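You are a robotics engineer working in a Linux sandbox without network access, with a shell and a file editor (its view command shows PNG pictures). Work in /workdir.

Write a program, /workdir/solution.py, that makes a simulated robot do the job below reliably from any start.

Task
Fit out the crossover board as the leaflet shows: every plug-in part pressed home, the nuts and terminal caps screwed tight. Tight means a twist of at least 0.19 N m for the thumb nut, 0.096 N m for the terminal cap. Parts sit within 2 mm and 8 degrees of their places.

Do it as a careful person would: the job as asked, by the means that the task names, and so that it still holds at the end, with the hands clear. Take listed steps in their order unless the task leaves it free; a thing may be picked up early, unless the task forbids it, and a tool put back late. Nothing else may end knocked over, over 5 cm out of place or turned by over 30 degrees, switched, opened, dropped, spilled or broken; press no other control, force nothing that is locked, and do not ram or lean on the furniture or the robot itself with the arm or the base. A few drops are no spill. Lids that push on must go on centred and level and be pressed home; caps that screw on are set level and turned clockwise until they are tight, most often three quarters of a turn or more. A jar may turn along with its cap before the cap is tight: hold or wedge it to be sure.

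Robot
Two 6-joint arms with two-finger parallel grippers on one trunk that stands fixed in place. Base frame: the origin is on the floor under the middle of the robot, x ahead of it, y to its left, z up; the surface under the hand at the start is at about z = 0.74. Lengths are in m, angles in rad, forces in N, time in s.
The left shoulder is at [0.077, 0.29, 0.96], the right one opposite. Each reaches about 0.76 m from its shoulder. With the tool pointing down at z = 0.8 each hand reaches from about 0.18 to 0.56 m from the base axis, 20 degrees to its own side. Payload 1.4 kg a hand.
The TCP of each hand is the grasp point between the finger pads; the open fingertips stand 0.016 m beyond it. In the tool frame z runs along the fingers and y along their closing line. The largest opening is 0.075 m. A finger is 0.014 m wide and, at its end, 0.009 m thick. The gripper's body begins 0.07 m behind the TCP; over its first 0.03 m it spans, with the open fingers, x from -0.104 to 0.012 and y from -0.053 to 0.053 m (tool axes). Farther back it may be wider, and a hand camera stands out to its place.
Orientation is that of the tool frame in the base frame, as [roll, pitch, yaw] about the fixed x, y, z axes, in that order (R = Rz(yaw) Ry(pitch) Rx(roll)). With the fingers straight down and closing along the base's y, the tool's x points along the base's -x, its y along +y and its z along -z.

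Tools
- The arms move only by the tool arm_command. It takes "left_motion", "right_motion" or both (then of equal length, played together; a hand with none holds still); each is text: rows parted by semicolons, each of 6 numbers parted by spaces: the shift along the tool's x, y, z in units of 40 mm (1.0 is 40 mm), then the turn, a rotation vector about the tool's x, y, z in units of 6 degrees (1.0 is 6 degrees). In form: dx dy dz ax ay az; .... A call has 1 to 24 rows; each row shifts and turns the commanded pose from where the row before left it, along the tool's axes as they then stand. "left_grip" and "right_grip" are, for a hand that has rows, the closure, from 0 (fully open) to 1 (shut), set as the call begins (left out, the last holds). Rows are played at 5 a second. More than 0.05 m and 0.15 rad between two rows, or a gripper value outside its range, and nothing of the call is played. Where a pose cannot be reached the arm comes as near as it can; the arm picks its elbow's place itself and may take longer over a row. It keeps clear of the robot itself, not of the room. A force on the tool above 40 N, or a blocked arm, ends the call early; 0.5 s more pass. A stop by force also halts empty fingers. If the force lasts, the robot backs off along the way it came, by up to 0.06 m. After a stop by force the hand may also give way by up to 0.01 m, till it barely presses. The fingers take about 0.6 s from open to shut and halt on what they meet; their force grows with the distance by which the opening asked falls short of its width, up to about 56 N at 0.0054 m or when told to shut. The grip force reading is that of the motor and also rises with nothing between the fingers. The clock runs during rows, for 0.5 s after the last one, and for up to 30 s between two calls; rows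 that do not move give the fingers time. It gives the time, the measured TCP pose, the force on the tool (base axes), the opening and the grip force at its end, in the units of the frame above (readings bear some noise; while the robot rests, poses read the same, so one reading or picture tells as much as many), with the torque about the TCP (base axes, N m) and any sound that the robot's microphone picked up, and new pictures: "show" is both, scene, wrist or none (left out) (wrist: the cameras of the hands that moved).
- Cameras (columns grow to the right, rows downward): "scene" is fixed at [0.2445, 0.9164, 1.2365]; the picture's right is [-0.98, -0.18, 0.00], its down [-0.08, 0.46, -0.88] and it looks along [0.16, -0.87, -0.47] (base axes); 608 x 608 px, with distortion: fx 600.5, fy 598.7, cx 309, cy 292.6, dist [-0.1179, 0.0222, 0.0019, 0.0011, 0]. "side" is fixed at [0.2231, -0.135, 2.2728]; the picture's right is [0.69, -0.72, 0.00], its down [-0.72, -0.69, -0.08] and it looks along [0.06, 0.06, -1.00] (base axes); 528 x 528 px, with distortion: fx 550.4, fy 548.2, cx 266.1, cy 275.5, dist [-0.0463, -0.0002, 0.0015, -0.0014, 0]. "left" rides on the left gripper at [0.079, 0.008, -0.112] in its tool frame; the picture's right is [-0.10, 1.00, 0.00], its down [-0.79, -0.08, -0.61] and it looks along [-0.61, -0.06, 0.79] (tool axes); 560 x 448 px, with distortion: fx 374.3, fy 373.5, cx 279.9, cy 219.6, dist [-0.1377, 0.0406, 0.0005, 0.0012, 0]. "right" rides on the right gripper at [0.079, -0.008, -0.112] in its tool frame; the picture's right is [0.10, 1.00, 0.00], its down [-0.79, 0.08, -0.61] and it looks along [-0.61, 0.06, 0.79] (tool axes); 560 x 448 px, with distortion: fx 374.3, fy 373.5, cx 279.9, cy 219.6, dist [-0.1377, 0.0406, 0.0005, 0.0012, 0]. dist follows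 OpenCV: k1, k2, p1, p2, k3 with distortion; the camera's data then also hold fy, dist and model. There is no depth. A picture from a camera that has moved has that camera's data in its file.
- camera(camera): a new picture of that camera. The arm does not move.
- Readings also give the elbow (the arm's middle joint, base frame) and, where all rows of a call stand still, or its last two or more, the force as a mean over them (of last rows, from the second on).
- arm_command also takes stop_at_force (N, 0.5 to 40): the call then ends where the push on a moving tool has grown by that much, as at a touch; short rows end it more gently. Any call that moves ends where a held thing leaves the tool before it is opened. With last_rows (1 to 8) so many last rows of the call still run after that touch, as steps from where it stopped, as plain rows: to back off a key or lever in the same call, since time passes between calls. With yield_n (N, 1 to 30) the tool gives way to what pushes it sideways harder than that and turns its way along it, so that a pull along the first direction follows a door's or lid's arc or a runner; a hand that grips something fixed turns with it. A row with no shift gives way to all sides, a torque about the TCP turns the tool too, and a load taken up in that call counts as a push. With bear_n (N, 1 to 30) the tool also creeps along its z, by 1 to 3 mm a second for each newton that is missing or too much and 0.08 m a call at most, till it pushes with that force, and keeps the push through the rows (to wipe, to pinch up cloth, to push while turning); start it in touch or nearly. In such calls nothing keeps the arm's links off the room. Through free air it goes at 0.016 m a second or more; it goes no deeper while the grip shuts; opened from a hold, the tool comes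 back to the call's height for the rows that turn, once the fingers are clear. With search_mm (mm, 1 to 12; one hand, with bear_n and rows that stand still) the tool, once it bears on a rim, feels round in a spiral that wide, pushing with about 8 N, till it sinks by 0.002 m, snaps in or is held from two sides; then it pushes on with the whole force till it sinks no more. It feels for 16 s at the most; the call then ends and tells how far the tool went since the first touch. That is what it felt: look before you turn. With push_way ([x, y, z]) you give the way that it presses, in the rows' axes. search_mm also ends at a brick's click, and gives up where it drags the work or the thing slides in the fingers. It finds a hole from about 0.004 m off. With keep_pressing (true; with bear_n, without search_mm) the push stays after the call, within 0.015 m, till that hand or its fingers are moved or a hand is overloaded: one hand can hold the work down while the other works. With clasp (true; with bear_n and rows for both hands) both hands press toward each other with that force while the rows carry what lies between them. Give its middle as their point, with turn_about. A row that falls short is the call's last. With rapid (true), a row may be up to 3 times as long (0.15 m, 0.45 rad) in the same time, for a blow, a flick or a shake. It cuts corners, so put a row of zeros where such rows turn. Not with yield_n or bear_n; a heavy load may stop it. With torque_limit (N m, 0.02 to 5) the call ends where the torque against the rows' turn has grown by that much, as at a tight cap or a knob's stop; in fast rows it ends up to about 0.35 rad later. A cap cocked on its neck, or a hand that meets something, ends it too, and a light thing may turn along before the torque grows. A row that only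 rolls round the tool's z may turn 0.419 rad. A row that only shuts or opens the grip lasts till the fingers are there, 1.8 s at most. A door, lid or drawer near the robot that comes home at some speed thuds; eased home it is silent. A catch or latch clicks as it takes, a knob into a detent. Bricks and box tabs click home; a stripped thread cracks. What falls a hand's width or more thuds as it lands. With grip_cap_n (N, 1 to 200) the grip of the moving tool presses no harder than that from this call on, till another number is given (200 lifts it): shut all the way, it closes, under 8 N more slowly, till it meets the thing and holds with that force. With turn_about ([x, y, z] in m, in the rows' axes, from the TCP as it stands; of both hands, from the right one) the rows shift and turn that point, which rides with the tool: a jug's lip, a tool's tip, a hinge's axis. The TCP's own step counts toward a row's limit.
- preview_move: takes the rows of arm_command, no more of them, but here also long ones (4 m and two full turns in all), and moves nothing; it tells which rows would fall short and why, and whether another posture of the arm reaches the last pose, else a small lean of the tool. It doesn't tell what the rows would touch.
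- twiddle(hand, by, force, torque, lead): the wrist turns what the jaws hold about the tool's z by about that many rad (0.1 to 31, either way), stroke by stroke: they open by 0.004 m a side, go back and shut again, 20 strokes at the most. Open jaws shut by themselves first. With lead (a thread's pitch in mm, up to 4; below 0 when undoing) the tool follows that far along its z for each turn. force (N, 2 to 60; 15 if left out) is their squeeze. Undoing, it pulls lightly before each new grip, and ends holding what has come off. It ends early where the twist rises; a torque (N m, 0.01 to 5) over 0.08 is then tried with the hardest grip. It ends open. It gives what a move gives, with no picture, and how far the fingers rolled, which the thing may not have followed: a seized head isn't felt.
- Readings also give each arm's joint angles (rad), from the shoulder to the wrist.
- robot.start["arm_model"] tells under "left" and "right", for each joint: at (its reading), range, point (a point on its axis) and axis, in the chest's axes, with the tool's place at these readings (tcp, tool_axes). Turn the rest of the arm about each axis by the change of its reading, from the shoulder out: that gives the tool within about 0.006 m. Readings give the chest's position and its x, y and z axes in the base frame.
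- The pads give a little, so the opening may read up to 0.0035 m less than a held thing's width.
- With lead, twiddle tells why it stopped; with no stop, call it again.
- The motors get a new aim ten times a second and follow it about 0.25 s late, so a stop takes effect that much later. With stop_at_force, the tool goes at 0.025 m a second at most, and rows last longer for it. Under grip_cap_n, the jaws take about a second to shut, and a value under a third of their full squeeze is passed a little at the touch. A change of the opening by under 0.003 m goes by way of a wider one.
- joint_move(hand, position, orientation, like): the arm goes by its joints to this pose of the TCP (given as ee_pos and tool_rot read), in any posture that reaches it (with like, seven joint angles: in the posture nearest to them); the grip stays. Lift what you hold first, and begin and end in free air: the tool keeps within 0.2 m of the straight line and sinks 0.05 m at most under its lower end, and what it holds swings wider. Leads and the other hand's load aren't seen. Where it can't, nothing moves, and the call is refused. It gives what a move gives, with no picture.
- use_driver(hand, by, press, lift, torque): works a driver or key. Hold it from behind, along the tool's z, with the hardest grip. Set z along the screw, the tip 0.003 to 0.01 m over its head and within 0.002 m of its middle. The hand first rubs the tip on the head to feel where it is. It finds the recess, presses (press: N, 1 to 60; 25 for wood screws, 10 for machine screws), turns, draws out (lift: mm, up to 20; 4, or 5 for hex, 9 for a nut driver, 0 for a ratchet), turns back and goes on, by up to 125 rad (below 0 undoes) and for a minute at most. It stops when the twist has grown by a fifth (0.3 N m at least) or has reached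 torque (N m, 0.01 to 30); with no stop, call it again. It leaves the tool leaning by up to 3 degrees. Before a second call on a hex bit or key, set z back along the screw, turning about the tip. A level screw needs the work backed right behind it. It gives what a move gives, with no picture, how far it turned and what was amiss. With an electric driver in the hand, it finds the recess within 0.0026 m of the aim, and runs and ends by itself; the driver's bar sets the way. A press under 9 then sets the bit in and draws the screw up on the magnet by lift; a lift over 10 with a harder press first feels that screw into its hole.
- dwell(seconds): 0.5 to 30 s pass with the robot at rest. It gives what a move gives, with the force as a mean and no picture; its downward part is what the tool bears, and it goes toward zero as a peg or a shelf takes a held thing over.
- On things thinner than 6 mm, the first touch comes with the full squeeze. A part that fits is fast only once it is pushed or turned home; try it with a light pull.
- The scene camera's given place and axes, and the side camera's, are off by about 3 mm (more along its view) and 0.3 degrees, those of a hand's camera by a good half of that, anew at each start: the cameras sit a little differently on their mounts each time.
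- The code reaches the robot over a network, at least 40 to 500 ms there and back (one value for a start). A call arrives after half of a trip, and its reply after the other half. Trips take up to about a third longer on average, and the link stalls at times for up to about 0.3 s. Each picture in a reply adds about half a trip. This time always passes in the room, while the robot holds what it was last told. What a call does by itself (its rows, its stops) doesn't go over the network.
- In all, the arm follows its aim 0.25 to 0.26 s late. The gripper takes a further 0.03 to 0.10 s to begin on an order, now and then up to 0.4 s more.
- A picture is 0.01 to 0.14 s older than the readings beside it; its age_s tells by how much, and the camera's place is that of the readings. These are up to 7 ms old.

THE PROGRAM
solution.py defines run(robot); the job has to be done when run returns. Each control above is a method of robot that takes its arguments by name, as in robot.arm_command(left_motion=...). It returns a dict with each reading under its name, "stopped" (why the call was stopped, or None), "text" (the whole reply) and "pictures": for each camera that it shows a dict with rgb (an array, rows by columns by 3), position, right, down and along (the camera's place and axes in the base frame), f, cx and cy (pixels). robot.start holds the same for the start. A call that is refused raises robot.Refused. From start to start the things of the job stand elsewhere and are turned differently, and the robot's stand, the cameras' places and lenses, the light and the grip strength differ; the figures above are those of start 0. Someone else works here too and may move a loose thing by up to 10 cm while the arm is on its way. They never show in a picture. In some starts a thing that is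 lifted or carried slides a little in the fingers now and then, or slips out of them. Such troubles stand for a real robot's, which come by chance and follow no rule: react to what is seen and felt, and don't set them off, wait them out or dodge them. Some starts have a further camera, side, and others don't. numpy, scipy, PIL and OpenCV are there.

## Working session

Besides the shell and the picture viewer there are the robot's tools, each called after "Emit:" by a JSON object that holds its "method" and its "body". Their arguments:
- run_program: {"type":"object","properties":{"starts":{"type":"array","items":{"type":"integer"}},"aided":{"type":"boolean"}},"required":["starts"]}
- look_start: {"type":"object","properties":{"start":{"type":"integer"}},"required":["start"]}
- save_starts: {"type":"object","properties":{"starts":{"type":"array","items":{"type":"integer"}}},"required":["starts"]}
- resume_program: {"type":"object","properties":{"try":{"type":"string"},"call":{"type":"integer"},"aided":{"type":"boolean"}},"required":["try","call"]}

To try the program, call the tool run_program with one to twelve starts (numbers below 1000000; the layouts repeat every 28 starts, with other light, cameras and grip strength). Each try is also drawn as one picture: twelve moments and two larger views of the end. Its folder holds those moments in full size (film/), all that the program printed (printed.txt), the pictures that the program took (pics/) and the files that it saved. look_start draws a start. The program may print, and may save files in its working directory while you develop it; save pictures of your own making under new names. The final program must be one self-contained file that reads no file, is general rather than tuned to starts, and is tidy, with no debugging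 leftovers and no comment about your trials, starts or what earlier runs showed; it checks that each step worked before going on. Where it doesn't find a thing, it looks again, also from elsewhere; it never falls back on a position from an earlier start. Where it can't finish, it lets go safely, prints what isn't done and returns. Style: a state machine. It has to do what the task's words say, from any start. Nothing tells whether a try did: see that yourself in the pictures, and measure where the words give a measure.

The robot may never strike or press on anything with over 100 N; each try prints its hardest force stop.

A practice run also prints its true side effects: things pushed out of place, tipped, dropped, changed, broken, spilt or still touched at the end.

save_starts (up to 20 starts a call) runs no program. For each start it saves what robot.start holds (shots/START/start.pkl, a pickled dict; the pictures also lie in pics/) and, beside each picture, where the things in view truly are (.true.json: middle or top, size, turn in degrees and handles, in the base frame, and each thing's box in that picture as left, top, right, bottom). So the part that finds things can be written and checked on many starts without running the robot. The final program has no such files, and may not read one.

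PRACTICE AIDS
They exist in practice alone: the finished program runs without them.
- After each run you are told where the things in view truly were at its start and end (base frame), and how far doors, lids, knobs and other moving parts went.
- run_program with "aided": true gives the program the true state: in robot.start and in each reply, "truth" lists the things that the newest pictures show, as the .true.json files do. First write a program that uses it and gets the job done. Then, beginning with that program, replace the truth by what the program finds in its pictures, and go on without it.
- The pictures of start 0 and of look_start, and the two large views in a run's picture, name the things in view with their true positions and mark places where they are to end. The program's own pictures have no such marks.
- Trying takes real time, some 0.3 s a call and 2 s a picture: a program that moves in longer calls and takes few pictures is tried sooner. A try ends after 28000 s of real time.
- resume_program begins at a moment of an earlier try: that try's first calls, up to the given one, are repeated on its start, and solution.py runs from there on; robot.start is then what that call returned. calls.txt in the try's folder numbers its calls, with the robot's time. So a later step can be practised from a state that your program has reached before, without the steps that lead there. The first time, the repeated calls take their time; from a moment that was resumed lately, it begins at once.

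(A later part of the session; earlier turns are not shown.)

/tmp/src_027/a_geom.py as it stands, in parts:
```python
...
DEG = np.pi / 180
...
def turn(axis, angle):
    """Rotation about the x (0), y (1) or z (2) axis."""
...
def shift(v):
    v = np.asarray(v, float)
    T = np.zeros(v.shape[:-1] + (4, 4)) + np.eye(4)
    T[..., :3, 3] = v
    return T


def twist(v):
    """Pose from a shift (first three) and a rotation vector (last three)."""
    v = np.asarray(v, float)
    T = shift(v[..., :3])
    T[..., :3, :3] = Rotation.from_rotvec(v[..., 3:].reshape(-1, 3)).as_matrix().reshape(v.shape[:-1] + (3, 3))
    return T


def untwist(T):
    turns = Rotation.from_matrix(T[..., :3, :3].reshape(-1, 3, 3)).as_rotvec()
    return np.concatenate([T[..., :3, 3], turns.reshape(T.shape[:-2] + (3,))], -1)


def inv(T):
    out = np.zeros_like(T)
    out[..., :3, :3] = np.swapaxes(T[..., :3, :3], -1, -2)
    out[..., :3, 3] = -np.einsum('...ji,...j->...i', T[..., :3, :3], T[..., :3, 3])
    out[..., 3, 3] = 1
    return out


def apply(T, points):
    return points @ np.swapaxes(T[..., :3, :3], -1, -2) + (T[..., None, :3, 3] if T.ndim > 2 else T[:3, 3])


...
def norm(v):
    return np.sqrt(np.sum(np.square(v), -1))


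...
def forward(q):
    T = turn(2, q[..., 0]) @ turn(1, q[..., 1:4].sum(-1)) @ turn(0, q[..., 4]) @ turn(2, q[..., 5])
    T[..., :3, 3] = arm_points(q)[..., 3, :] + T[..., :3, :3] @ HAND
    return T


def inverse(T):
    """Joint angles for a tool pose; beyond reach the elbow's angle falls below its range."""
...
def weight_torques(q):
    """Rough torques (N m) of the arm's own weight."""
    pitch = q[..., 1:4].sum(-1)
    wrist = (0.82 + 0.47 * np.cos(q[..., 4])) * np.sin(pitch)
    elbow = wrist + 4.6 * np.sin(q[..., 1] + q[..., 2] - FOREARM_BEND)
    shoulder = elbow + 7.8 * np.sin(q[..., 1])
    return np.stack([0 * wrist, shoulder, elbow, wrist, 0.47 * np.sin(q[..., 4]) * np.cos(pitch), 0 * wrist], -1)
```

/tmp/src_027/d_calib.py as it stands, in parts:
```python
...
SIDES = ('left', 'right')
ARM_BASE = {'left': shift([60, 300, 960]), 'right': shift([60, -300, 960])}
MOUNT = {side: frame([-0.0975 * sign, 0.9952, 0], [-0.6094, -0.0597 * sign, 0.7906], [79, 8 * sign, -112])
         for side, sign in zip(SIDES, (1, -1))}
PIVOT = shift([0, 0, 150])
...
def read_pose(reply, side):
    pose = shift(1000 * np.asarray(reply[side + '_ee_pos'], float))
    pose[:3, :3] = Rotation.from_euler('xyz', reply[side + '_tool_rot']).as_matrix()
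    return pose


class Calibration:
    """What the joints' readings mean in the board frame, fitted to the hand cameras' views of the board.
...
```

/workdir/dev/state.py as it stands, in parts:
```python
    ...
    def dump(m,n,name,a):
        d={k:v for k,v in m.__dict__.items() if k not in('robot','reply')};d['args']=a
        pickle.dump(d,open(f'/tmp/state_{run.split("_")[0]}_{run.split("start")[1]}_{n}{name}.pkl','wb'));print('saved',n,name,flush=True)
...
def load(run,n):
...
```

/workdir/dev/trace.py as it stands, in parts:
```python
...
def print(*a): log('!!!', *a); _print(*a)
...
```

```bash
cd /workdir; cat > dev/t77.py <<'E'
import sys,glob,pickle;sys.path[:0]=['/workdir/dev','/workdir/src']
from d_calib import *
from scipy.optimize import least_squares
np.set_printoptions(precision=1,suppress=True,linewidth=220)
def board(D):
    A=[];Bq=[];v=D['values'];B=shift(v[:3])@turn(2,v[3])
    for name,pose,pins,rough in D['stock'][:-1]:
        if rough: continue
        p=apply(pose,np.array([0,0,-4.0*pins]))
        T=[1000*np.array(t['centre']) for t in D['truth'] if t['name']==name]
        if not T: continue
        t=min(T,key=lambda t:norm(t-apply(B,p)))
        if norm(t-apply(B,p))<70: A.append(p);Bq.append(t)
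    A,Bq=np.array(A),np.array(Bq)
    f=lambda x:((apply(shift([x[0],x[1],0])@turn(2,x[2]),A)-Bq)[:,:2]/(1+norm(A[:,:2])/150)[:,None]).ravel()
    r=least_squares(f,[v[0],v[1],v[3]],loss='soft_l1',f_scale=0.5)
    return shift([r.x[0],r.x[1],756])@turn(2,r.x[2]),r.x,np.median(np.abs(r.fun))
def model(x,side,joints,sense,kind):
    s,zero,sag,lash,mount,tilt=x[:3],x[3:9],x[9:15],x[15:21],x[21:27],x[27:30]
    q=inverse(shift(-s)@forward(joints)) if kind=='A' else joints
    T=forward(q+zero+sag*weight_torques(q)+lash*sense)
    if kind=='B': T=shift(-s)@T
    return ARM_BASE[side]@twist(np.r_[0,0,0,tilt])@T@MOUNT[side]@twist(mount)
U=np.r_[0,0,0,Calibration.ARM_USUAL[6:],0,0,0];S=np.r_[[30]*3,Calibration.ARM_SPREAD[6:],[0.3*DEG]*3]
if __name__=='__main__':
  for f in sorted(glob.glob('/tmp/sight_*.pkl')):
    D=pickle.load(open(f,'rb'));B,b,e=board(D);v=D['values']
    print(f[11:-4],'board',b[:2],round(b[2]/DEG,2),round(e,2),'calib',v[:3],round(v[3]/DEG,2))
    for side in SIDES:
        joints,sense,seen,wh=(np.array(c) for c in zip(*D['sightings'][side]))
        for kind in 'AB':
            def res(z):
                x=U+z*S
                e=np.einsum('nij,nj->ni',wh,untwist(seen@inv(B)@model(x,side,joints,sense,kind)@PIVOT))
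                seat,w=D['seats'][side]
                return np.r_[e.ravel(),z,w@untwist(inv(seat)@MOUNT[side]@twist(x[21:27]))]
            r=least_squares(res,np.zeros(30));x=U+r.x*S
            n=len(joints)*6
            print('  ',side[0],kind,len(joints),'rms %.2f cost %.0f'%(np.sqrt(np.mean(r.fun[:n]**2)),2*r.cost),'s',x[:3],'zero',x[3:9]/DEG,'sag',np.round(100*x[10:14]/DEG),'lash',np.round(100*x[15:21]/DEG),'tilt',x[27:]/DEG)
E
python dev/t77.py
```

```text
027_start14 board [349.8  19.4] -0.03 0.3 calib [351.6  13.4 757.3] -0.87
   l A 20 rms 0.63 cost 77 s [ 6.  -1.1  1.4] zero [ 0.3  0.1 -0.1 -1.4  1.3  0.7] sag [ 7.  3. 71. 93.] lash [-14.   0.   2.  -2.  -1.  -2.] tilt [ 0.1 -1.1  0. ]
   l B 20 rms 0.63 cost 76 s [ 6.  -1.1  1.4] zero [ 0.3  0.1 -0.1 -1.4  1.3  0.7] sag [ 7.  3. 72. 93.] lash [-14.   0.   2.  -2.  -1.  -2.] tilt [ 0.1 -1.1  0. ]
   r A 29 rms 0.70 cost 106 s [-3.1 -2.3  1.6] zero [ 0.8  0.2 -0.2  1.1  2.7 -0.3] sag [ 4.  2. 74. 94.] lash [-12.  -3.  -0.   1.  -1.  -4.] tilt [ 0.  -0.7  0. ]
   r B 29 rms 0.71 cost 107 s [-3.1 -2.4  1.6] zero [ 0.8  0.2 -0.2  1.1  2.7 -0.3] sag [ 4.  1. 75. 94.] lash [-12.  -3.   0.   1.  -1.  -4.] tilt [-0.  -0.7  0. ]
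027_start2 board [500.3 -30.3] -0.12 0.39 calib [502.8 -34.7 754.9] -1.04
   l A 15 rms 0.87 cost 93 s [ 8.3  4.9 -2.8] zero [-0.4 -0.1  0.4 -2.7 -1.9  4. ] sag [  2.   3.  54. 116.] lash [-12.  -2.  -1.   1.  -3.  -6.] tilt [-0.1 -0.1 -0. ]
   l B 15 rms 0.87 cost 92 s [ 8.5  5.1 -2.8] zero [-0.4 -0.2  0.3 -2.7 -1.8  4. ] sag [  2.   3.  55. 115.] lash [-12.  -2.  -1.   1.  -3.  -6.] tilt [-0.1 -0.1 -0. ]
   r A 22 rms 0.88 cost 126 s [-2.3  0.6  0.4] zero [ 0.4 -0.5  0.   0.7  1.7  2.8] sag [ 4. -2. 47. 66.] lash [-12.  -2.  -2.  -3.  -5.  -3.] tilt [-0.  0.  0.]
   r B 22 rms 0.88 cost 126 s [-2.3  0.6  0.3] zero [ 0.4 -0.5  0.   0.7  1.7  2.8] sag [ 4. -2. 47. 66.] lash [-12.  -2.  -2.  -3.  -5.  -3.] tilt [-0.  0.  0.]
028_start23 board [349.7  69.7] -0.14 0.21 calib [354.1  62.5 755.9] -1.09
   l A 10 rms 0.52 cost 38 s [ 8.4 -0.9 -2.8] zero [ 0.6  0.2  0.1 -2.9  2.3  2.2] sag [ 8. 10. 85. 94.] lash [-12.  -2.  -1.  -5.  -1.  -5.] tilt [-0.  -0.9  0. ]
   l B 10 rms 0.52 cost 37 s [ 8.4 -0.9 -3. ] zero [ 0.5  0.1  0.1 -2.9  2.3  2.2] sag [ 8. 11. 87. 94.] lash [-12.  -2.  -1.  -5.  -1.  -5.] tilt [-0.  -0.9  0. ]
   r A 16 rms 0.65 cost 68 s [-1.8 -3.6  2. ] zero [ 0.8  0.3 -0.2  0.7  3.6  0.8] sag [ 5.  7. 59. 69.] lash [-13.  -3.   2.  -3.  -5.  -4.] tilt [ 0.2 -1.2  0.1]
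   r B 16 rms 0.65 cost 68 s [-1.8 -3.6  2. ] zero [ 0.8  0.3 -0.2  0.7  3.5  0.8] sag [ 5.  8. 59. 67.] lash [-14.  -3.   2.  -3.  -5.  -4.] tilt [ 0.1 -1.2  0.1]
028_start26 board [350.8 -29.9] -0.17 0.25 calib [352.  -26.8 756.4] 0.35
   l A 23 rms 0.68 cost 81 s [-1.8 -1.4  0.9] zero [-0.1  0.4 -0.5  0.3  0.  -0.8] sag [ 3.  6. 60. 93.] lash [-14.  -2.  -2.  -4.  -3.  -4.] tilt [ 0.1 -0.7 -0. ]
   l B 23 rms 0.68 cost 81 s [-1.8 -1.4  1. ] zero [-0.1  0.4 -0.5  0.3  0.  -0.8] sag [ 3.  6. 60. 93.] lash [-14.  -2.  -2.  -4.  -3.  -4.] tilt [ 0.1 -0.7 -0. ]
   r A 11 rms 0.71 cost 59 s [3.7 2.5 0.3] zero [-0.5  0.2  0.  -1.  -1.2  3.2] sag [  3.   2.  66. 106.] lash [-13.  -1.  -0.  -1.  -4.  -6.] tilt [-0.2 -0.8 -0. ]
   r B 11 rms 0.71 cost 59 s [3.8 2.5 0.3] zero [-0.5  0.2  0.  -1.  -1.2  3.2] sag [  3.   1.  67. 105.] lash [-14.  -1.  -0.  -1.  -4.  -6.] tilt [-0.2 -0.8 -0. ]
028_start3 board [399.5 -30.3] -0.06 0.23 calib [389.2 -24.8 758. ] 0.88
   l A 9 rms 0.68 cost 48 s [-15.6  -0.7   1.8] zero [ 0.1  0.5 -0.2  3.6  0.6  1.2] sag [ 5. 10. 59. 30.] lash [-11.  -2.   1.  -6.  -2.  -2.] tilt [ 0.3 -1.1  0. ]
   l B 9 rms 0.69 cost 44 s [-16.1  -0.8   1.8] zero [ 0.1  0.2 -0.1  3.5  0.7  1.1] sag [ 6. 12. 55. 38.] lash [-11.  -2.   1.  -6.  -1.  -2.] tilt [ 0.3 -0.9  0. ]
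   r A 15 rms 0.68 cost 55 s [-5.4  0.8  3. ] zero [-0.2 -0.9 -0.2  1.7 -0.   2.4] sag [ 8.  2. 55. 68.] lash [-12.  -4.  -2.  -5.  -5.  -4.] tilt [-0.4 -0.2 -0. ]
   r B 15 rms 0.68 cost 55 s [-5.4  0.8  3. ] zero [-0.2 -0.9 -0.2  1.7 -0.   2.4] sag [ 8.  2. 54. 69.] lash [-12.  -4.  -2.  -5.  -5.  -4.] tilt [-0.4 -0.2 -0. ]
028_start5 board [450.1 -80.5] 0.12 0.52 calib [446.6 -72.7 756.5] 1.17
   l A 14 rms 1.42 cost 207 s [-7.7 -2.   5.9] zero [ 0.3  0.7 -1.8  3.2  0.6 -1.1] sag [  5.  17.  73. 115.] lash [-15.  -4.   3. -10.   2.  -6.] tilt [-0.  -1.2  0. ]
   l B 14 rms 1.27 cost 159 s [-10.1  -0.6   4. ] zero [ 0.4 -0.2 -1.1  2.9  0.5 -1. ] sag [  8.  18.  70. 111.] lash [-14.  -6.   2. -11.   1.  -5.] tilt [ 0.  -0.8  0. ]
   r A 15 rms 0.71 cost 65 s [ 1.2  0.9 -1.3] zero [-0.2 -0.3  0.4 -1.1 -1.3 -2.5] sag [ 5.  5. 60. 94.] lash [-15.  -2.  -2.  -2.  -3.  -4.] tilt [-0.3 -0.5 -0. ]
   r B 15 rms 0.71 cost 65 s [ 1.2  0.9 -1.3] zero [-0.2 -0.3  0.4 -1.1 -1.3 -2.5] sag [ 5.  5. 60. 94.] lash [-15.  -2.  -2.  -2.  -3.  -4.] tilt [-0.3 -0.5 -0. ]
028_start6 board [399.9 -80.4] -0.01 0.18 calib [370.9 -92.7 761.5] -3.05
   l A 45 rms 0.83 cost 228 s [-6.4  1.9  3. ] zero [-0.1  0.3 -0.   1.7 -0.3  2.9] sag [ 5.  0. 59. 81.] lash [-13.  -4.  -1.  -3.  -5.  -4.] tilt [-0.1 -1.1 -0. ]
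   l B 45 rms 0.82 cost 222 s [-6.7  1.9  3. ] zero [-0.1  0.2  0.1  1.7 -0.3  2.9] sag [ 5.  1. 57. 82.] lash [-13.  -4.  -1.  -3.  -5.  -5.] tilt [-0.1 -1.  -0. ]
   r A 39 rms 1.99 cost 1023 s [-41.8   8.   10.1] zero [ 0.1  0.2 -0.2 10.4 -2.  -1.7] sag [ 7. 13. 38. 63.] lash [-20.  -6.  -5.  -2.  -4.  -4.] tilt [-0.  -1.2  0. ]
   r B 39 rms 1.91 cost 914 s [-42.    6.7   9.9] zero [-0.1 -1.5  0.4 10.  -2.6 -1.8] sag [11.  7. 30. 92.] lash [-22.  -5.  -5.  -2.  -3.  -2.] tilt [-0.3 -0.  -0. ]
028_start8 board [450.2 -30.6] -0.13 0.37 calib [449.9 -20.  755.6] 1.18
   l A 10 rms 0.54 cost 33 s [-8.1  2.6  0.8] zero [-0.6 -0.3  0.2  1.  -1.6  3.1] sag [ 6. 11. 77. 63.] lash [-12.  -2.   1.  -4.  -2.  -7.] tilt [-0.  -0.7 -0. ]
   l B 10 rms 0.53 cost 32 s [-8.1  2.7  0.9] zero [-0.6 -0.3  0.2  1.  -1.6  3.1] sag [ 6. 11. 78. 64.] lash [-12.  -2.   1.  -4.  -2.  -7.] tilt [-0.  -0.6 -0. ]
   r A 14 rms 0.63 cost 57 s [ 6.3  1.  -1.5] zero [-0.3  0.1  0.3 -2.1 -0.9  0.1] sag [ 4.  8. 50. 73.] lash [-12.  -1.  -3.  -3.  -0.  -4.] tilt [-0.4 -1.  -0. ]
   r B 14 rms 0.63 cost 56 s [ 6.3  1.  -1.5] zero [-0.3  0.1  0.3 -2.1 -0.9  0.1] sag [ 4.  8. 50. 72.] lash [-12.  -1.  -3.  -3.  -0.  -4.] tilt [-0.4 -1.  -0. ]
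```

```bash
cd /workdir; cat > dev/t78.py <<'E'
from t77 import *
def model(x,side,joints,sense,kind):
    s,zero,sag,lash,mount,tilt,tool=x[:3],x[3:9],x[9:15],x[15:21],x[21:27],x[27:30],x[30:33]
    pre=twist(np.r_[-s,tilt])
    T=forward(joints)
    if 'T' in kind: T=T@shift(tool)
    q=inverse(pre@T) if 'A' in kind else inverse(T)
    T=forward(q+zero+sag*weight_torques(q)+lash*sense)
    if 'B' in kind: T=pre@T
    return ARM_BASE[side]@T@MOUNT[side]@twist(mount)
U=np.r_[U,0,0,0];S=np.r_[S[:27],[1.5*DEG]*3,[20]*3]
for f in ['/tmp/sight_028_start6.pkl','/tmp/sight_028_start5.pkl','/tmp/sight_027_start14.pkl']:
    D=pickle.load(open(f,'rb'));B,b,e=board(D);B=shift(np.r_[np.round(b[:2],-1),756])
    for side in SIDES:
        joints,sense,seen,wh=(np.array(c) for c in zip(*D['sightings'][side]))
        for kind in ('A','B','AT','BT'):
            def res(z):
                x=U+z*S
                e=np.einsum('nij,nj->ni',wh,untwist(seen@inv(B)@model(x,side,joints,sense,kind)@PIVOT))
                seat,w=D['seats'][side]
                return np.r_[e.ravel(),z,w@untwist(inv(seat)@MOUNT[side]@twist(x[21:27]))]
            r=least_squares(res,np.zeros(len(U)));x=U+r.x*S
            n=len(joints)*6
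            print('  ',side[0],kind,len(joints),'rms %.2f cost %.0f'%(np.sqrt(np.mean(r.fun[:n]**2)),2*r.cost),'s',x[:3],'zero',x[3:9]/DEG,'sag',np.round(100*x[10:14]/DEG),'lash',np.round(100*x[15:21]/DEG),'tilt',x[27:30]/DEG,x[30:])
            if kind=='A' and side=='right' and '6.' in f:
                P=B@inv(seen);M=model(x,side,joints,sense,kind)@PIVOT
                for q,p,m in zip(joints,P,M): print('      ',np.round(q*100).astype(int),(p-m)[:3,3],10*p[:3,:3]@untwist(inv(m)@p)[3:]/DEG)
E
cd dev; python t78.py
```

```text
   l A 45 rms 0.82 cost 212 s [-6.6  1.6  2.9] zero [-0.   0.4  0.   1.7 -0.3  2.9] sag [ 5.  0. 59. 86.] lash [-13.  -4.  -1.  -2.  -5.  -5.] tilt [-0.2 -1.1 -0. ] [0. 0. 0.]
   l B 45 rms 0.82 cost 209 s [-6.7  1.6  2.9] zero [-0.   0.3  0.   1.7 -0.3  2.9] sag [ 5.  1. 58. 86.] lash [-13.  -4.  -1.  -2.  -5.  -5.] tilt [-0.1 -1.1 -0. ] [0. 0. 0.]
   l AT 45 rms 0.79 cost 181 s [-6.2  1.6  3.1] zero [-0.   0.4 -0.1  1.8 -0.3  2.9] sag [ 5.  1. 60. 80.] lash [-13.  -4.  -2.  -2.  -5.  -5.] tilt [-0.2 -1.2 -0. ] [-0.7  0.1  0.4]
   l BT 45 rms 0.78 cost 177 s [-6.6  1.6  3.1] zero [-0.   0.3 -0.   1.7 -0.3  2.9] sag [ 5.  2. 56. 78.] lash [-13.  -4.  -2.  -3.  -5.  -5.] tilt [-0.1 -1.1 -0. ] [-0.7  0.   0.2]
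   r A 39 rms 1.98 cost 995 s [-42.1   7.3   9.4] zero [ 0.   0.1 -0.1 10.3 -2.  -1.6] sag [ 8. 12. 41. 72.] lash [-20.  -6.  -5.  -2.  -4.  -6.] tilt [ 0.  -1.3  0. ] [0. 0. 0.]
       [ -1  46 178 100 -73  62] [ 0.1  1.2 -1.1] [-1.4 -3.2  0.1]
       [ 46  67 157  74 -28 100] [ 0.8 -0.1  0.6] [ 1.9  0.3 -0.8]
       [ 51  82 131  98 -11  93] [ 0.4 -0.3  0.4] [ 1.9 -1.7 -0.8]
       [  9  38 179  88 -56  39] [-0.3  1.1 -1.3] [-1.4 -1.7  0.8]
       [ -7  61 179  82 -61  77] [-0.4  0.9  0. ] [-1.5 -2.7 -0.4]
       [-21  68 192  70 -83  64] [-0.7  1.4  1.2] [-1.4 -2.8 -0.1]
       [ 11  49 219  18 -64 136] [-1.  -0.4  0.1] [ 0.3  0.1 -0.1]
       [ 55  32 230 -12 -27 170] [ 0.4 -0.2  1.7] [ 0.7 -0.3  1.8]
       [ 67   9 246  -8  -7 198] [ 1.5 -1.4 -0.6] [3.3 1.8 0.2]
       [-10  43 177 106 -72  61] [ 0.2  1.5 -1. ] [-2.7 -4.  -0.1]
       [-17  76 187  73 -82  97] [-0.9  1.2  1.4] [-0.9 -2.5 -1.8]
       [ 28  90 141  96 -72  89] [-1.9 -0.7  0.3] [ 2.  -1.7 -1.1]
       [ 24 102 122 123 -65 104] [-3.1 -1.4  0.5] [ 0.5 -2.4 -2.5]
       [ 15  51 166 103 -55  22] [-0.2  0.5 -0.7] [-0.3 -4.4 -0.1]
       [ 48  67 154  70 -38 -21] [-1.1 -0.6  0.3] [-0.3  0.7  1. ]
       [ 63  72 155  92  21 -40] [0.1 0.  0.1] [ 1.5 -0.7 -0.9]
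       [ 87  72 156  88  43 -66] [ 0.2  0.3 -0.4] [ 2.3  0.6 -1.2]
       [ 101   73  173   77   62 -102] [-0.1 -0.2  0.2] [ 1.1  1.9 -1.5]
       [121  72 171  62  75 -72] [-0.   0.   0.8] [ 0.7  2.9 -2.5]
       [  9  51 160  52 -44 152] [-0.9  0.9 -0.1] [-1.2 -0.6  2.7]
       [ -6  47 184  93 -75  47] [-0.   1.2 -0.6] [-2.1 -2.8  0.2]
       [ 25  81 149  89 -58  96] [-0.5 -0.4  0.5] [ 0.5 -2.6 -0.4]
       [ 47  83 133  83 -35  45] [-0.5 -1.   0.6] [ 1.3 -2.   0.4]
       [ 58  94 109 110  -7   6] [-1.9 -0.9 -0.1] [ 2.5 -1.1  0.3]
       [  3  34 176 106 -59  24] [ 0.7  1.2 -1.5] [-1.4 -3.7  0.4]
       [ 22  31 197  54 -31  50] [ 0.9 -0.2 -0.1] [ 0.3  0.4 -0.6]
       [ 55  23 199  49 -14  37] [ 1.1 -0.7 -0.2] [1.1 1.1 1. ]
       [ 41  14 203  56 -11 -22] [ 1.1 -0.3 -1. ] [-0.3 -0.6 -0.1]
       [ 29   3 225  38 -22  42] [ 1.2 -0.4 -1.3] [-1.   0.1  0.5]
       [ 40   4 250  -3  -3 143] [ 0.2 -1.  -1.3] [-0.6  1.1  1.3]
       [-49  26 170 108   3 -54] [1.7 3.8 0.2] [-4.7 -1.3  1.2]
       [  53   31  192  108   23 -133] [ 0.6  0.  -0.3] [ 0.5 -1.6 -1.9]
       [-57  19 178 130   5 -21] [1.8 4.1 0.1] [-5.  -2.3 -0.3]
       [ 47  54 161 119 -55  41] [ 0.5  0.2 -0.8] [ 0.4 -1.9 -1.3]
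       [  28   66  150   65 -112   79] [-0.9 -0.5 -0.1] [1.3 0.6 1.5]
       [ 50  78 107  85 -47 117] [-1.3 -1.6 -0.5] [0.7 3.7 1.6]
       [ 67  54 169  16 -52  92] [ 0.7 -0.7  0.6] [ 1.4 -0.6  1.7]
       [ 55  55 172  68   4  40] [-0.8  1.5  0.1] [0.4 1.6 2.2]
       [ 54  53 171  71   3  39] [ 1.3 -0.1  0.1] [ 0.6  0.1 -1.3]
   r B 39 rms 1.91 cost 913 s [-42.1   6.4   9.9] zero [-0.  -1.5  0.4 10.  -2.6 -1.8] sag [11.  7. 30. 91.] lash [-22.  -5.  -5.  -2.  -3.  -1.] tilt [-0.3  0.  -0. ] [0. 0. 0.]
   r AT 39 rms 1.89 cost 865 s [-41.1   7.8   6.6] zero [-0.   0.3 -0.5 10.2 -2.1 -1.6] sag [  6.  21.  58. 117.] lash [-20.  -6.  -5.  -3.  -5.  -5.] tilt [-0.  -1.3 -0. ] [-1.  -0.5  3.3]
   r BT 39 rms 1.85 cost 839 s [-41.1   6.8   7.9] zero [-0.  -1.3  0.1 10.  -2.7 -1.8] sag [  9.  13.  44. 123.] lash [-21.  -6.  -5.  -4.  -4.  -1.] tilt [-0.3 -0.1 -0.1] [-0.9 -0.2  2.7]
   l A 14 rms 1.58 cost 218 s [-8.7 -2.8  6.8] zero [ 0.1  0.5 -1.5  3.2  0.5 -1.1] sag [ 4. 14. 76. 64.] lash [-12.  -4.  -2.  -7.  -2.  -4.] tilt [-0.  -1.1  0.2] [0. 0. 0.]
   l B 14 rms 1.26 cost 150 s [-10.7  -2.1   3.9] zero [ 0.1  0.1 -1.1  2.9  0.5 -1. ] sag [  7.  18.  70. 120.] lash [-14.  -6.   2. -11.   1.  -5.] tilt [-0.  -1.   0.2] [0. 0. 0.]
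   l AT 14 rms 1.37 cost 178 s [-8.8 -2.7  7.1] zero [ 0.1  0.9 -1.9  3.2  0.5 -1.2] sag [ 4. 18. 55. 88.] lash [-16.  -4.   2. -11.   2.  -6.] tilt [-0.1 -1.3  0.2] [ 0.2  0.1 -1.9]
   l BT 14 rms 1.21 cost 135 s [-11.1  -1.4   6. ] zero [ 0.1 -0.1 -1.1  3.1  0.4 -1.1] sag [ 8. 16. 55. 75.] lash [-14.  -6.   2. -12.  -0.  -4.] tilt [-0.1 -0.9  0.1] [-0.2  0.4 -1.6]
   r A 15 rms 0.70 cost 61 s [ 1.9 -0.3 -1.2] zero [-0.1 -0.2  0.4 -1.1 -1.3 -2.4] sag [ 5.  6. 60. 97.] lash [-15.  -2.  -2.  -2.  -3.  -5.] tilt [-0.3 -0.6 -0.2] [0. 0. 0.]
   r B 15 rms 0.70 cost 61 s [ 1.9 -0.3 -1.2] zero [-0.1 -0.2  0.4 -1.1 -1.3 -2.4] sag [ 5.  5. 60. 97.] lash [-15.  -2.  -2.  -2.  -3.  -5.] tilt [-0.3 -0.6 -0.2] [0. 0. 0.]
   r AT 15 rms 0.61 cost 43 s [ 1.4 -0.1 -0.2] zero [-0.1 -0.5  0.4 -1.1 -1.3 -2.4] sag [ 6.  8. 53. 72.] lash [-14.  -3.  -2.  -1.  -3.  -4.] tilt [-0.2 -0.6 -0.2] [-0.7  0.1 -0.2]
   r BT 15 rms 0.61 cost 43 s [ 1.5 -0.1 -0.1] zero [-0.1 -0.5  0.4 -1.1 -1.3 -2.4] sag [ 6.  8. 52. 72.] lash [-14.  -3.  -2.  -1.  -3.  -4.] tilt [-0.2 -0.6 -0.2] [-0.7  0.1 -0.2]
   l A 20 rms 0.61 cost 61 s [ 6.2 -1.8  1.6] zero [ 0.1  0.4 -0.2 -1.4  1.2  0.6] sag [ 6.  4. 73. 94.] lash [-14.  -0.   2.  -1.  -2.  -2.] tilt [ 0.  -1.3  0.2] [0. 0. 0.]
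   l B 20 rms 0.61 cost 61 s [ 6.4 -1.7  1.6] zero [ 0.1  0.4 -0.2 -1.3  1.3  0.6] sag [ 6.  3. 74. 93.] lash [-14.   0.   2.  -1.  -2.  -2.] tilt [ 0.  -1.3  0.2] [0. 0. 0.]
   l AT 20 rms 0.56 cost 47 s [ 6.4 -1.4  1.9] zero [ 0.1  0.4 -0.2 -1.5  1.2  0.6] sag [ 7.  7. 68. 73.] lash [-14.  -0.   1.  -2.  -3.  -1.] tilt [-0.  -1.4  0.2] [-0.7 -0.1 -0.5]
   l BT 20 rms 0.56 cost 47 s [ 6.6 -1.4  1.9] zero [ 0.1  0.3 -0.2 -1.5  1.2  0.6] sag [ 7.  7. 69. 72.] lash [-14.  -0.   1.  -2.  -3.  -1.] tilt [-0.  -1.3  0.2] [-0.7 -0.1 -0.5]
   r A 29 rms 0.70 cost 100 s [-3.4 -2.8  1.6] zero [ 0.3  0.3 -0.2  1.1  2.7 -0.3] sag [ 4.  2. 74. 98.] lash [-12.  -3.  -0.   1.  -1.  -4.] tilt [ 0.1 -0.8  0.5] [0. 0. 0.]
   r B 29 rms 0.70 cost 101 s [-3.4 -2.8  1.6] zero [ 0.3  0.3 -0.2  1.1  2.7 -0.3] sag [ 4.  1. 75. 97.] lash [-12.  -3.  -0.   1.  -1.  -4.] tilt [ 0.  -0.8  0.5] [0. 0. 0.]
   r AT 29 rms 0.67 cost 90 s [-3.6 -3.3  3.1] zero [ 0.3 -0.1 -0.1  1.1  2.8 -0.3] sag [ 6.  2. 64. 66.] lash [-12.  -4.  -0.   1.  -1.  -3.] tilt [ 0.  -0.7  0.5] [-0.3  0.2 -0.9]
   r BT 29 rms 0.68 cost 91 s [-3.5 -3.3  3.1] zero [ 0.3 -0.1 -0.1  1.1  2.8 -0.3] sag [ 6.  1. 65. 65.] lash [-12.  -4.  -0.   1.  -0.  -3.] tilt [-0.  -0.7  0.5] [-0.2  0.2 -0.9]
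```

```bash
cd /workdir; cat > dev/t79.py <<'E'
from t77 import *
def tool(x,joints,sense):
    s,zero,sag,lash,mount,tilt=x[:3],x[3:9],x[9:15],x[15:21],x[21:27],x[27:30]
    return twist(np.r_[-s,tilt])@forward(joints+zero+sag*weight_torques(joints)+lash*sense)
S=np.r_[S[:27],1*DEG,1*DEG,0.01*DEG];fits=[]
for f in sorted(glob.glob('/tmp/sight_*.pkl')):
    D=pickle.load(open(f,'rb'));B,b,e=board(D);B=shift(np.r_[np.round(b[:2],-1),756])
    for side in SIDES:
        joints,sense,seen,wh=(np.array(c) for c in zip(*D['sightings'][side]))
        def res(z):
            x=U+z*S
            e=np.einsum('nij,nj->ni',wh,untwist(seen@inv(B)@ARM_BASE[side]@tool(x,joints,sense)@MOUNT[side]@twist(x[21:27])@PIVOT))
            seat,w=D['seats'][side]
            return np.r_[e.ravel(),z,w@untwist(inv(seat)@MOUNT[side]@twist(x[21:27]))]
        r=least_squares(res,np.zeros(len(U)));x=U+r.x*S
        q0=inverse(inv(ARM_BASE[side])@read_pose(D['start'],side))
        print(f[11:-4],side[0],'s',x[:3],'zero',x[3:9]/DEG,'tilt',x[27:29]/DEG,'q0',q0,'d0',(tool(x,q0,0)-forward(q0))[:3,3])
        fits.append((side,x))
pickle.dump(fits,open('/tmp/kfits.pkl','wb'))
def null(p,mirror,show=False):
    out=[]
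    for side,x in fits:
        q=p*(np.array([-1,1,1,1,-1,-1]) if mirror and side=='right' else 1)
        out.append((tool(x,q,0)-forward(q))[:3,3])
    return np.array(out)
for mirror in (0,1):
    r=least_squares(lambda p:np.r_[null(p,mirror).ravel(),(p-[0,.5,1.6,1,0,0])*2],[0,.5,1.6,1,0,0]);print(mirror,np.round(r.x,2),forward(r.x)[:3,3],forward(r.x)[:3,2],null(r.x,mirror).std(0),null(r.x,mirror).mean(0));print(null(r.x,mirror).T)
E
cd dev; python t79.py
```

```text
027_start14 l s [ 6.4 -1.7  1.6] zero [ 0.3  0.3 -0.2 -1.3  1.3  0.6] tilt [ 0.  -1.3] q0 [-0.5  0.3  1.5  1.3  0.  -0.5] d0 [-2.3 -2.5 -0.1]
027_start14 r s [-3.4 -2.8  1.6] zero [ 0.8  0.3 -0.2  1.1  2.7 -0.3] tilt [ 0.  -0.8] q0 [ 0.5  0.2  1.7  1.3 -0.   0.5] d0 [ 1.5 -2.7 -0.1]
027_start2 l s [ 9.5  5.6 -2.8] zero [-0.3 -0.1  0.3 -2.7 -1.8  4. ] tilt [-0.1 -0.1] q0 [ 0.7  0.1  1.8  1.3 -0.   0.7] d0 [-4.3  6.5  0.8]
027_start2 r s [-2.6  1.1  0.3] zero [ 0.6 -0.5  0.   0.7  1.7  2.8] tilt [-0.  0.] q0 [-0.5  0.1  1.6  1.4 -0.  -0.5] d0 [-0.7  0.1  1.9]
028_start23 l s [ 9.2 -0.7 -2.8] zero [ 0.7  0.5 -0.  -2.9  2.3  2.2] tilt [-0.1 -1.1] q0 [-0.2  0.2  1.5  1.5 -0.  -0.2] d0 [ 0.2 -3.3  0.6]
028_start23 r s [-2.9 -3.1  2. ] zero [ 1.   0.4 -0.3  0.7  3.5  0.8] tilt [ 0.2 -1.2] q0 [0.8 0.3 1.5 1.3 0.  0.8] d0 [ 3.5 -2.1 -2.1]
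028_start26 l s [-0.  -0.5  1. ] zero [ 0.1  0.4 -0.5  0.3  0.  -0.8] tilt [ 0.1 -0.7] q0 [ 0.5  0.1  1.7  1.4 -0.   0.5] d0 [-0.6  0.1  0.4]
028_start26 r s [3.8 3.5 0.3] zero [-0.3  0.3 -0.  -1.  -1.2  3.2] tilt [-0.2 -0.9] q0 [ 0.4  0.1  1.6  1.4 -0.   0.4] d0 [-1.3  2.8  0.3]
028_start3 l s [-16.   -1.2   2.1] zero [ 0.1  0.6 -0.1  3.6  0.7  1.1] tilt [ 0.3 -1.1] q0 [-0.6  0.3  1.5  1.3  0.  -0.6] d0 [ 1.6  9.2 -0.9]
028_start3 r s [-6.2  0.8  3. ] zero [-0.1 -0.9 -0.2  1.7 -0.1  2.4] tilt [-0.4 -0.2] q0 [ 0.5  0.2  1.4  1.5 -0.   0.5] d0 [-0.2 -2.3  0.2]
028_start5 l s [-10.7  -2.    3.9] zero [ 0.3  0.  -1.1  2.9  0.5 -1. ] tilt [-0. -1.] q0 [ 0.3  0.1  1.7  1.3 -0.   0.3] d0 [ 0.3 -2.5  1.4]
028_start5 r s [ 1.9 -0.3 -1.2] zero [-0.3 -0.2  0.4 -1.1 -1.3 -2.4] tilt [-0.3 -0.6] q0 [ 0.2  0.2  1.5  1.5 -0.   0.2] d0 [-0.3  1.6  0.5]
028_start6 l s [-6.7  1.6  2.9] zero [-0.1  0.3  0.   1.7 -0.3  2.9] tilt [-0.1 -1.1] q0 [-0.5  0.2  1.6  1.3  0.  -0.5] d0 [0.5 4.8 0. ]
028_start6 r s [-42.1   6.4   9.9] zero [-0.1 -1.5  0.4 10.  -2.6 -1.8] tilt [-0.3  0. ] q0 [ 0.5  0.2  1.6  1.3 -0.   0.5] d0 [ -0.1 -23.9   1.5]
028_start8 l s [-6.6  2.9  0.9] zero [-0.5  0.1  0.1  1.  -1.6  3.1] tilt [-0.1 -0.9] q0 [ 0.6  0.1  1.6  1.4 -0.   0.6] d0 [-0.3 -1.7 -0.4]
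028_start8 r s [ 6.1  1.5 -1.3] zero [-0.2  0.3  0.3 -2.1 -0.9  0.1] tilt [-0.4 -1.1] q0 [-0.6  0.1  1.8  1.3  0.  -0.6] d0 [-0.2 -2.8  0.3]
0 [-0.   0.7  1.2  1.2 -0.1 -0.1] [400.3   5.  -58.7] [ 0.   0.1 -1. ] [0.6 0.6 0.5] [-0.3  0.4  0.6]
[[-0.3 -0.4 -0.3 -0.1  0.3 -0.2 -0.2  0.1 -0.5 -0.4 -0.1  0.5 -0.7 -2.3 -0.2  0.1]
 [ 0.9  0.4  0.4 -0.1  0.6  0.7  0.4 -0.1  1.2 -0.   1.4 -0.3  1.  -0.9  0.6 -0.2]
 [ 0.5  0.6  0.6  0.6 -0.8  0.7  0.1  1.4  0.4  0.9  0.7  0.9  0.5  0.9  0.3  1.1]]
1 [0.  0.7 1.4 1.1 0.  0.1] [394.6  13.8 -86.9] [ 0. -0. -1.] [0.6 0.5 0.5] [-0.1  0.4  0.6]
[[ 0.  -0.2 -0.1  0.   0.5 -0.  -0.2  0.2 -0.4 -0.2  0.1  0.4 -0.2 -2.3 -0.   0.1]
 [ 1.1  0.5  0.8 -0.   0.8  0.9  0.5 -0.2  0.8 -0.   1.1 -0.4  0.7  0.3  0.4 -0.5]
 [ 0.6  0.9  0.3  0.7 -0.6  1.1  0.2  1.3  0.4  1.   0.9  0.9  0.2  0.6  0.1  1.2]]
```

```bash
cd /workdir; cp -r src /tmp/src_028; cat dev/ed.py; grep -n "joint_room\|true_joints\|'origin'\|JOINT_LOW" src/*.py
```

```text
def sub(f,a,b,n=1):
    f='/workdir/'+(f if '/' in f else 'src/'+f)
    s=open(f).read(); assert s.count(a)==n,(f,a,s.count(a))
    open(f,'w').write(s.replace(a,b))
def between(f,a,b,new):
    f='/workdir/'+(f if '/' in f else 'src/'+f)
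    s=open(f).read(); i=s.index(a); j=s.index(b,i+1) if b else len(s)
    open(f,'w').write(s[:i]+new+s[j:])
src/a_geom.py:88:JOINT_LOW = np.array([-2.5, -1.53, 0.36, -1.53, -1.53, -2.05])
src/a_geom.py:124:def joint_room(q):
src/a_geom.py:126:    return np.minimum(q - JOINT_LOW, JOINT_HIGH - q).min(-1)
src/d_calib.py:49:    def true_joints(self, side, joints, sense=0.0, arms=None):
src/d_calib.py:54:        return (arms or self.arms)[side]['origin'] @ forward(self.true_joints(side, joints, sense, arms))
src/d_calib.py:62:        true = inverse(inv(arm['origin']) @ pose) - arm['zero']
src/h_rig.py:72:        balls = link_balls(self.calibration.true_joints(self.side, joints))
src/h_rig.py:73:        balls[..., :3] = apply(self.calibration.arms[self.side]['origin'], balls[..., :3])
src/h_rig.py:85:        fine = joint_room(joints) > room
src/h_rig.py:208:        if joint_room(path).min() < -0.02:
src/i_move.py:72:        return np.clip(self.calibration.joints(arm.side, arm.tool(joints) @ shift([0, 0, -back])), JOINT_LOW, JOINT_HIGH)
src/i_move.py:76:        return lifted if joint_room(lifted) > 0.02 else np.clip(joints + np.array([0, -1.5, 1, 0, 0, 0]) * height / 400,
src/i_move.py:77:                                                                JOINT_LOW + 0.03, JOINT_HIGH - 0.03)
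src/j_grasp.py:167:        fine = (joint_room(joints).min(0) > 0.04) & (tools[:, 2, 2] < -0.6)
src/j_grasp.py:169:        cost = 0.04 / np.maximum(joint_room(joints).min(0), 0.01) + 2.5 * ramp(joints[0, :, 2], 0.85, 0.4)
src/j_grasp.py:205:        return (joint_room(aims) > 0) & (self.beam_room(arm, arm.tool(aims), open_balls(openings)) > 0)
src/j_grasp.py:273:            room = joint_room(joints).min(0)
src/k_see.py:78:        return min(self.arms, key=lambda arm: norm(self.calibration.arms[arm.side]['origin'][:3, 3] - point))
src/l_work.py:59:        path = np.clip(arm.solve(between(arm.pose, goal, 8)), JOINT_LOW, JOINT_HIGH)
```

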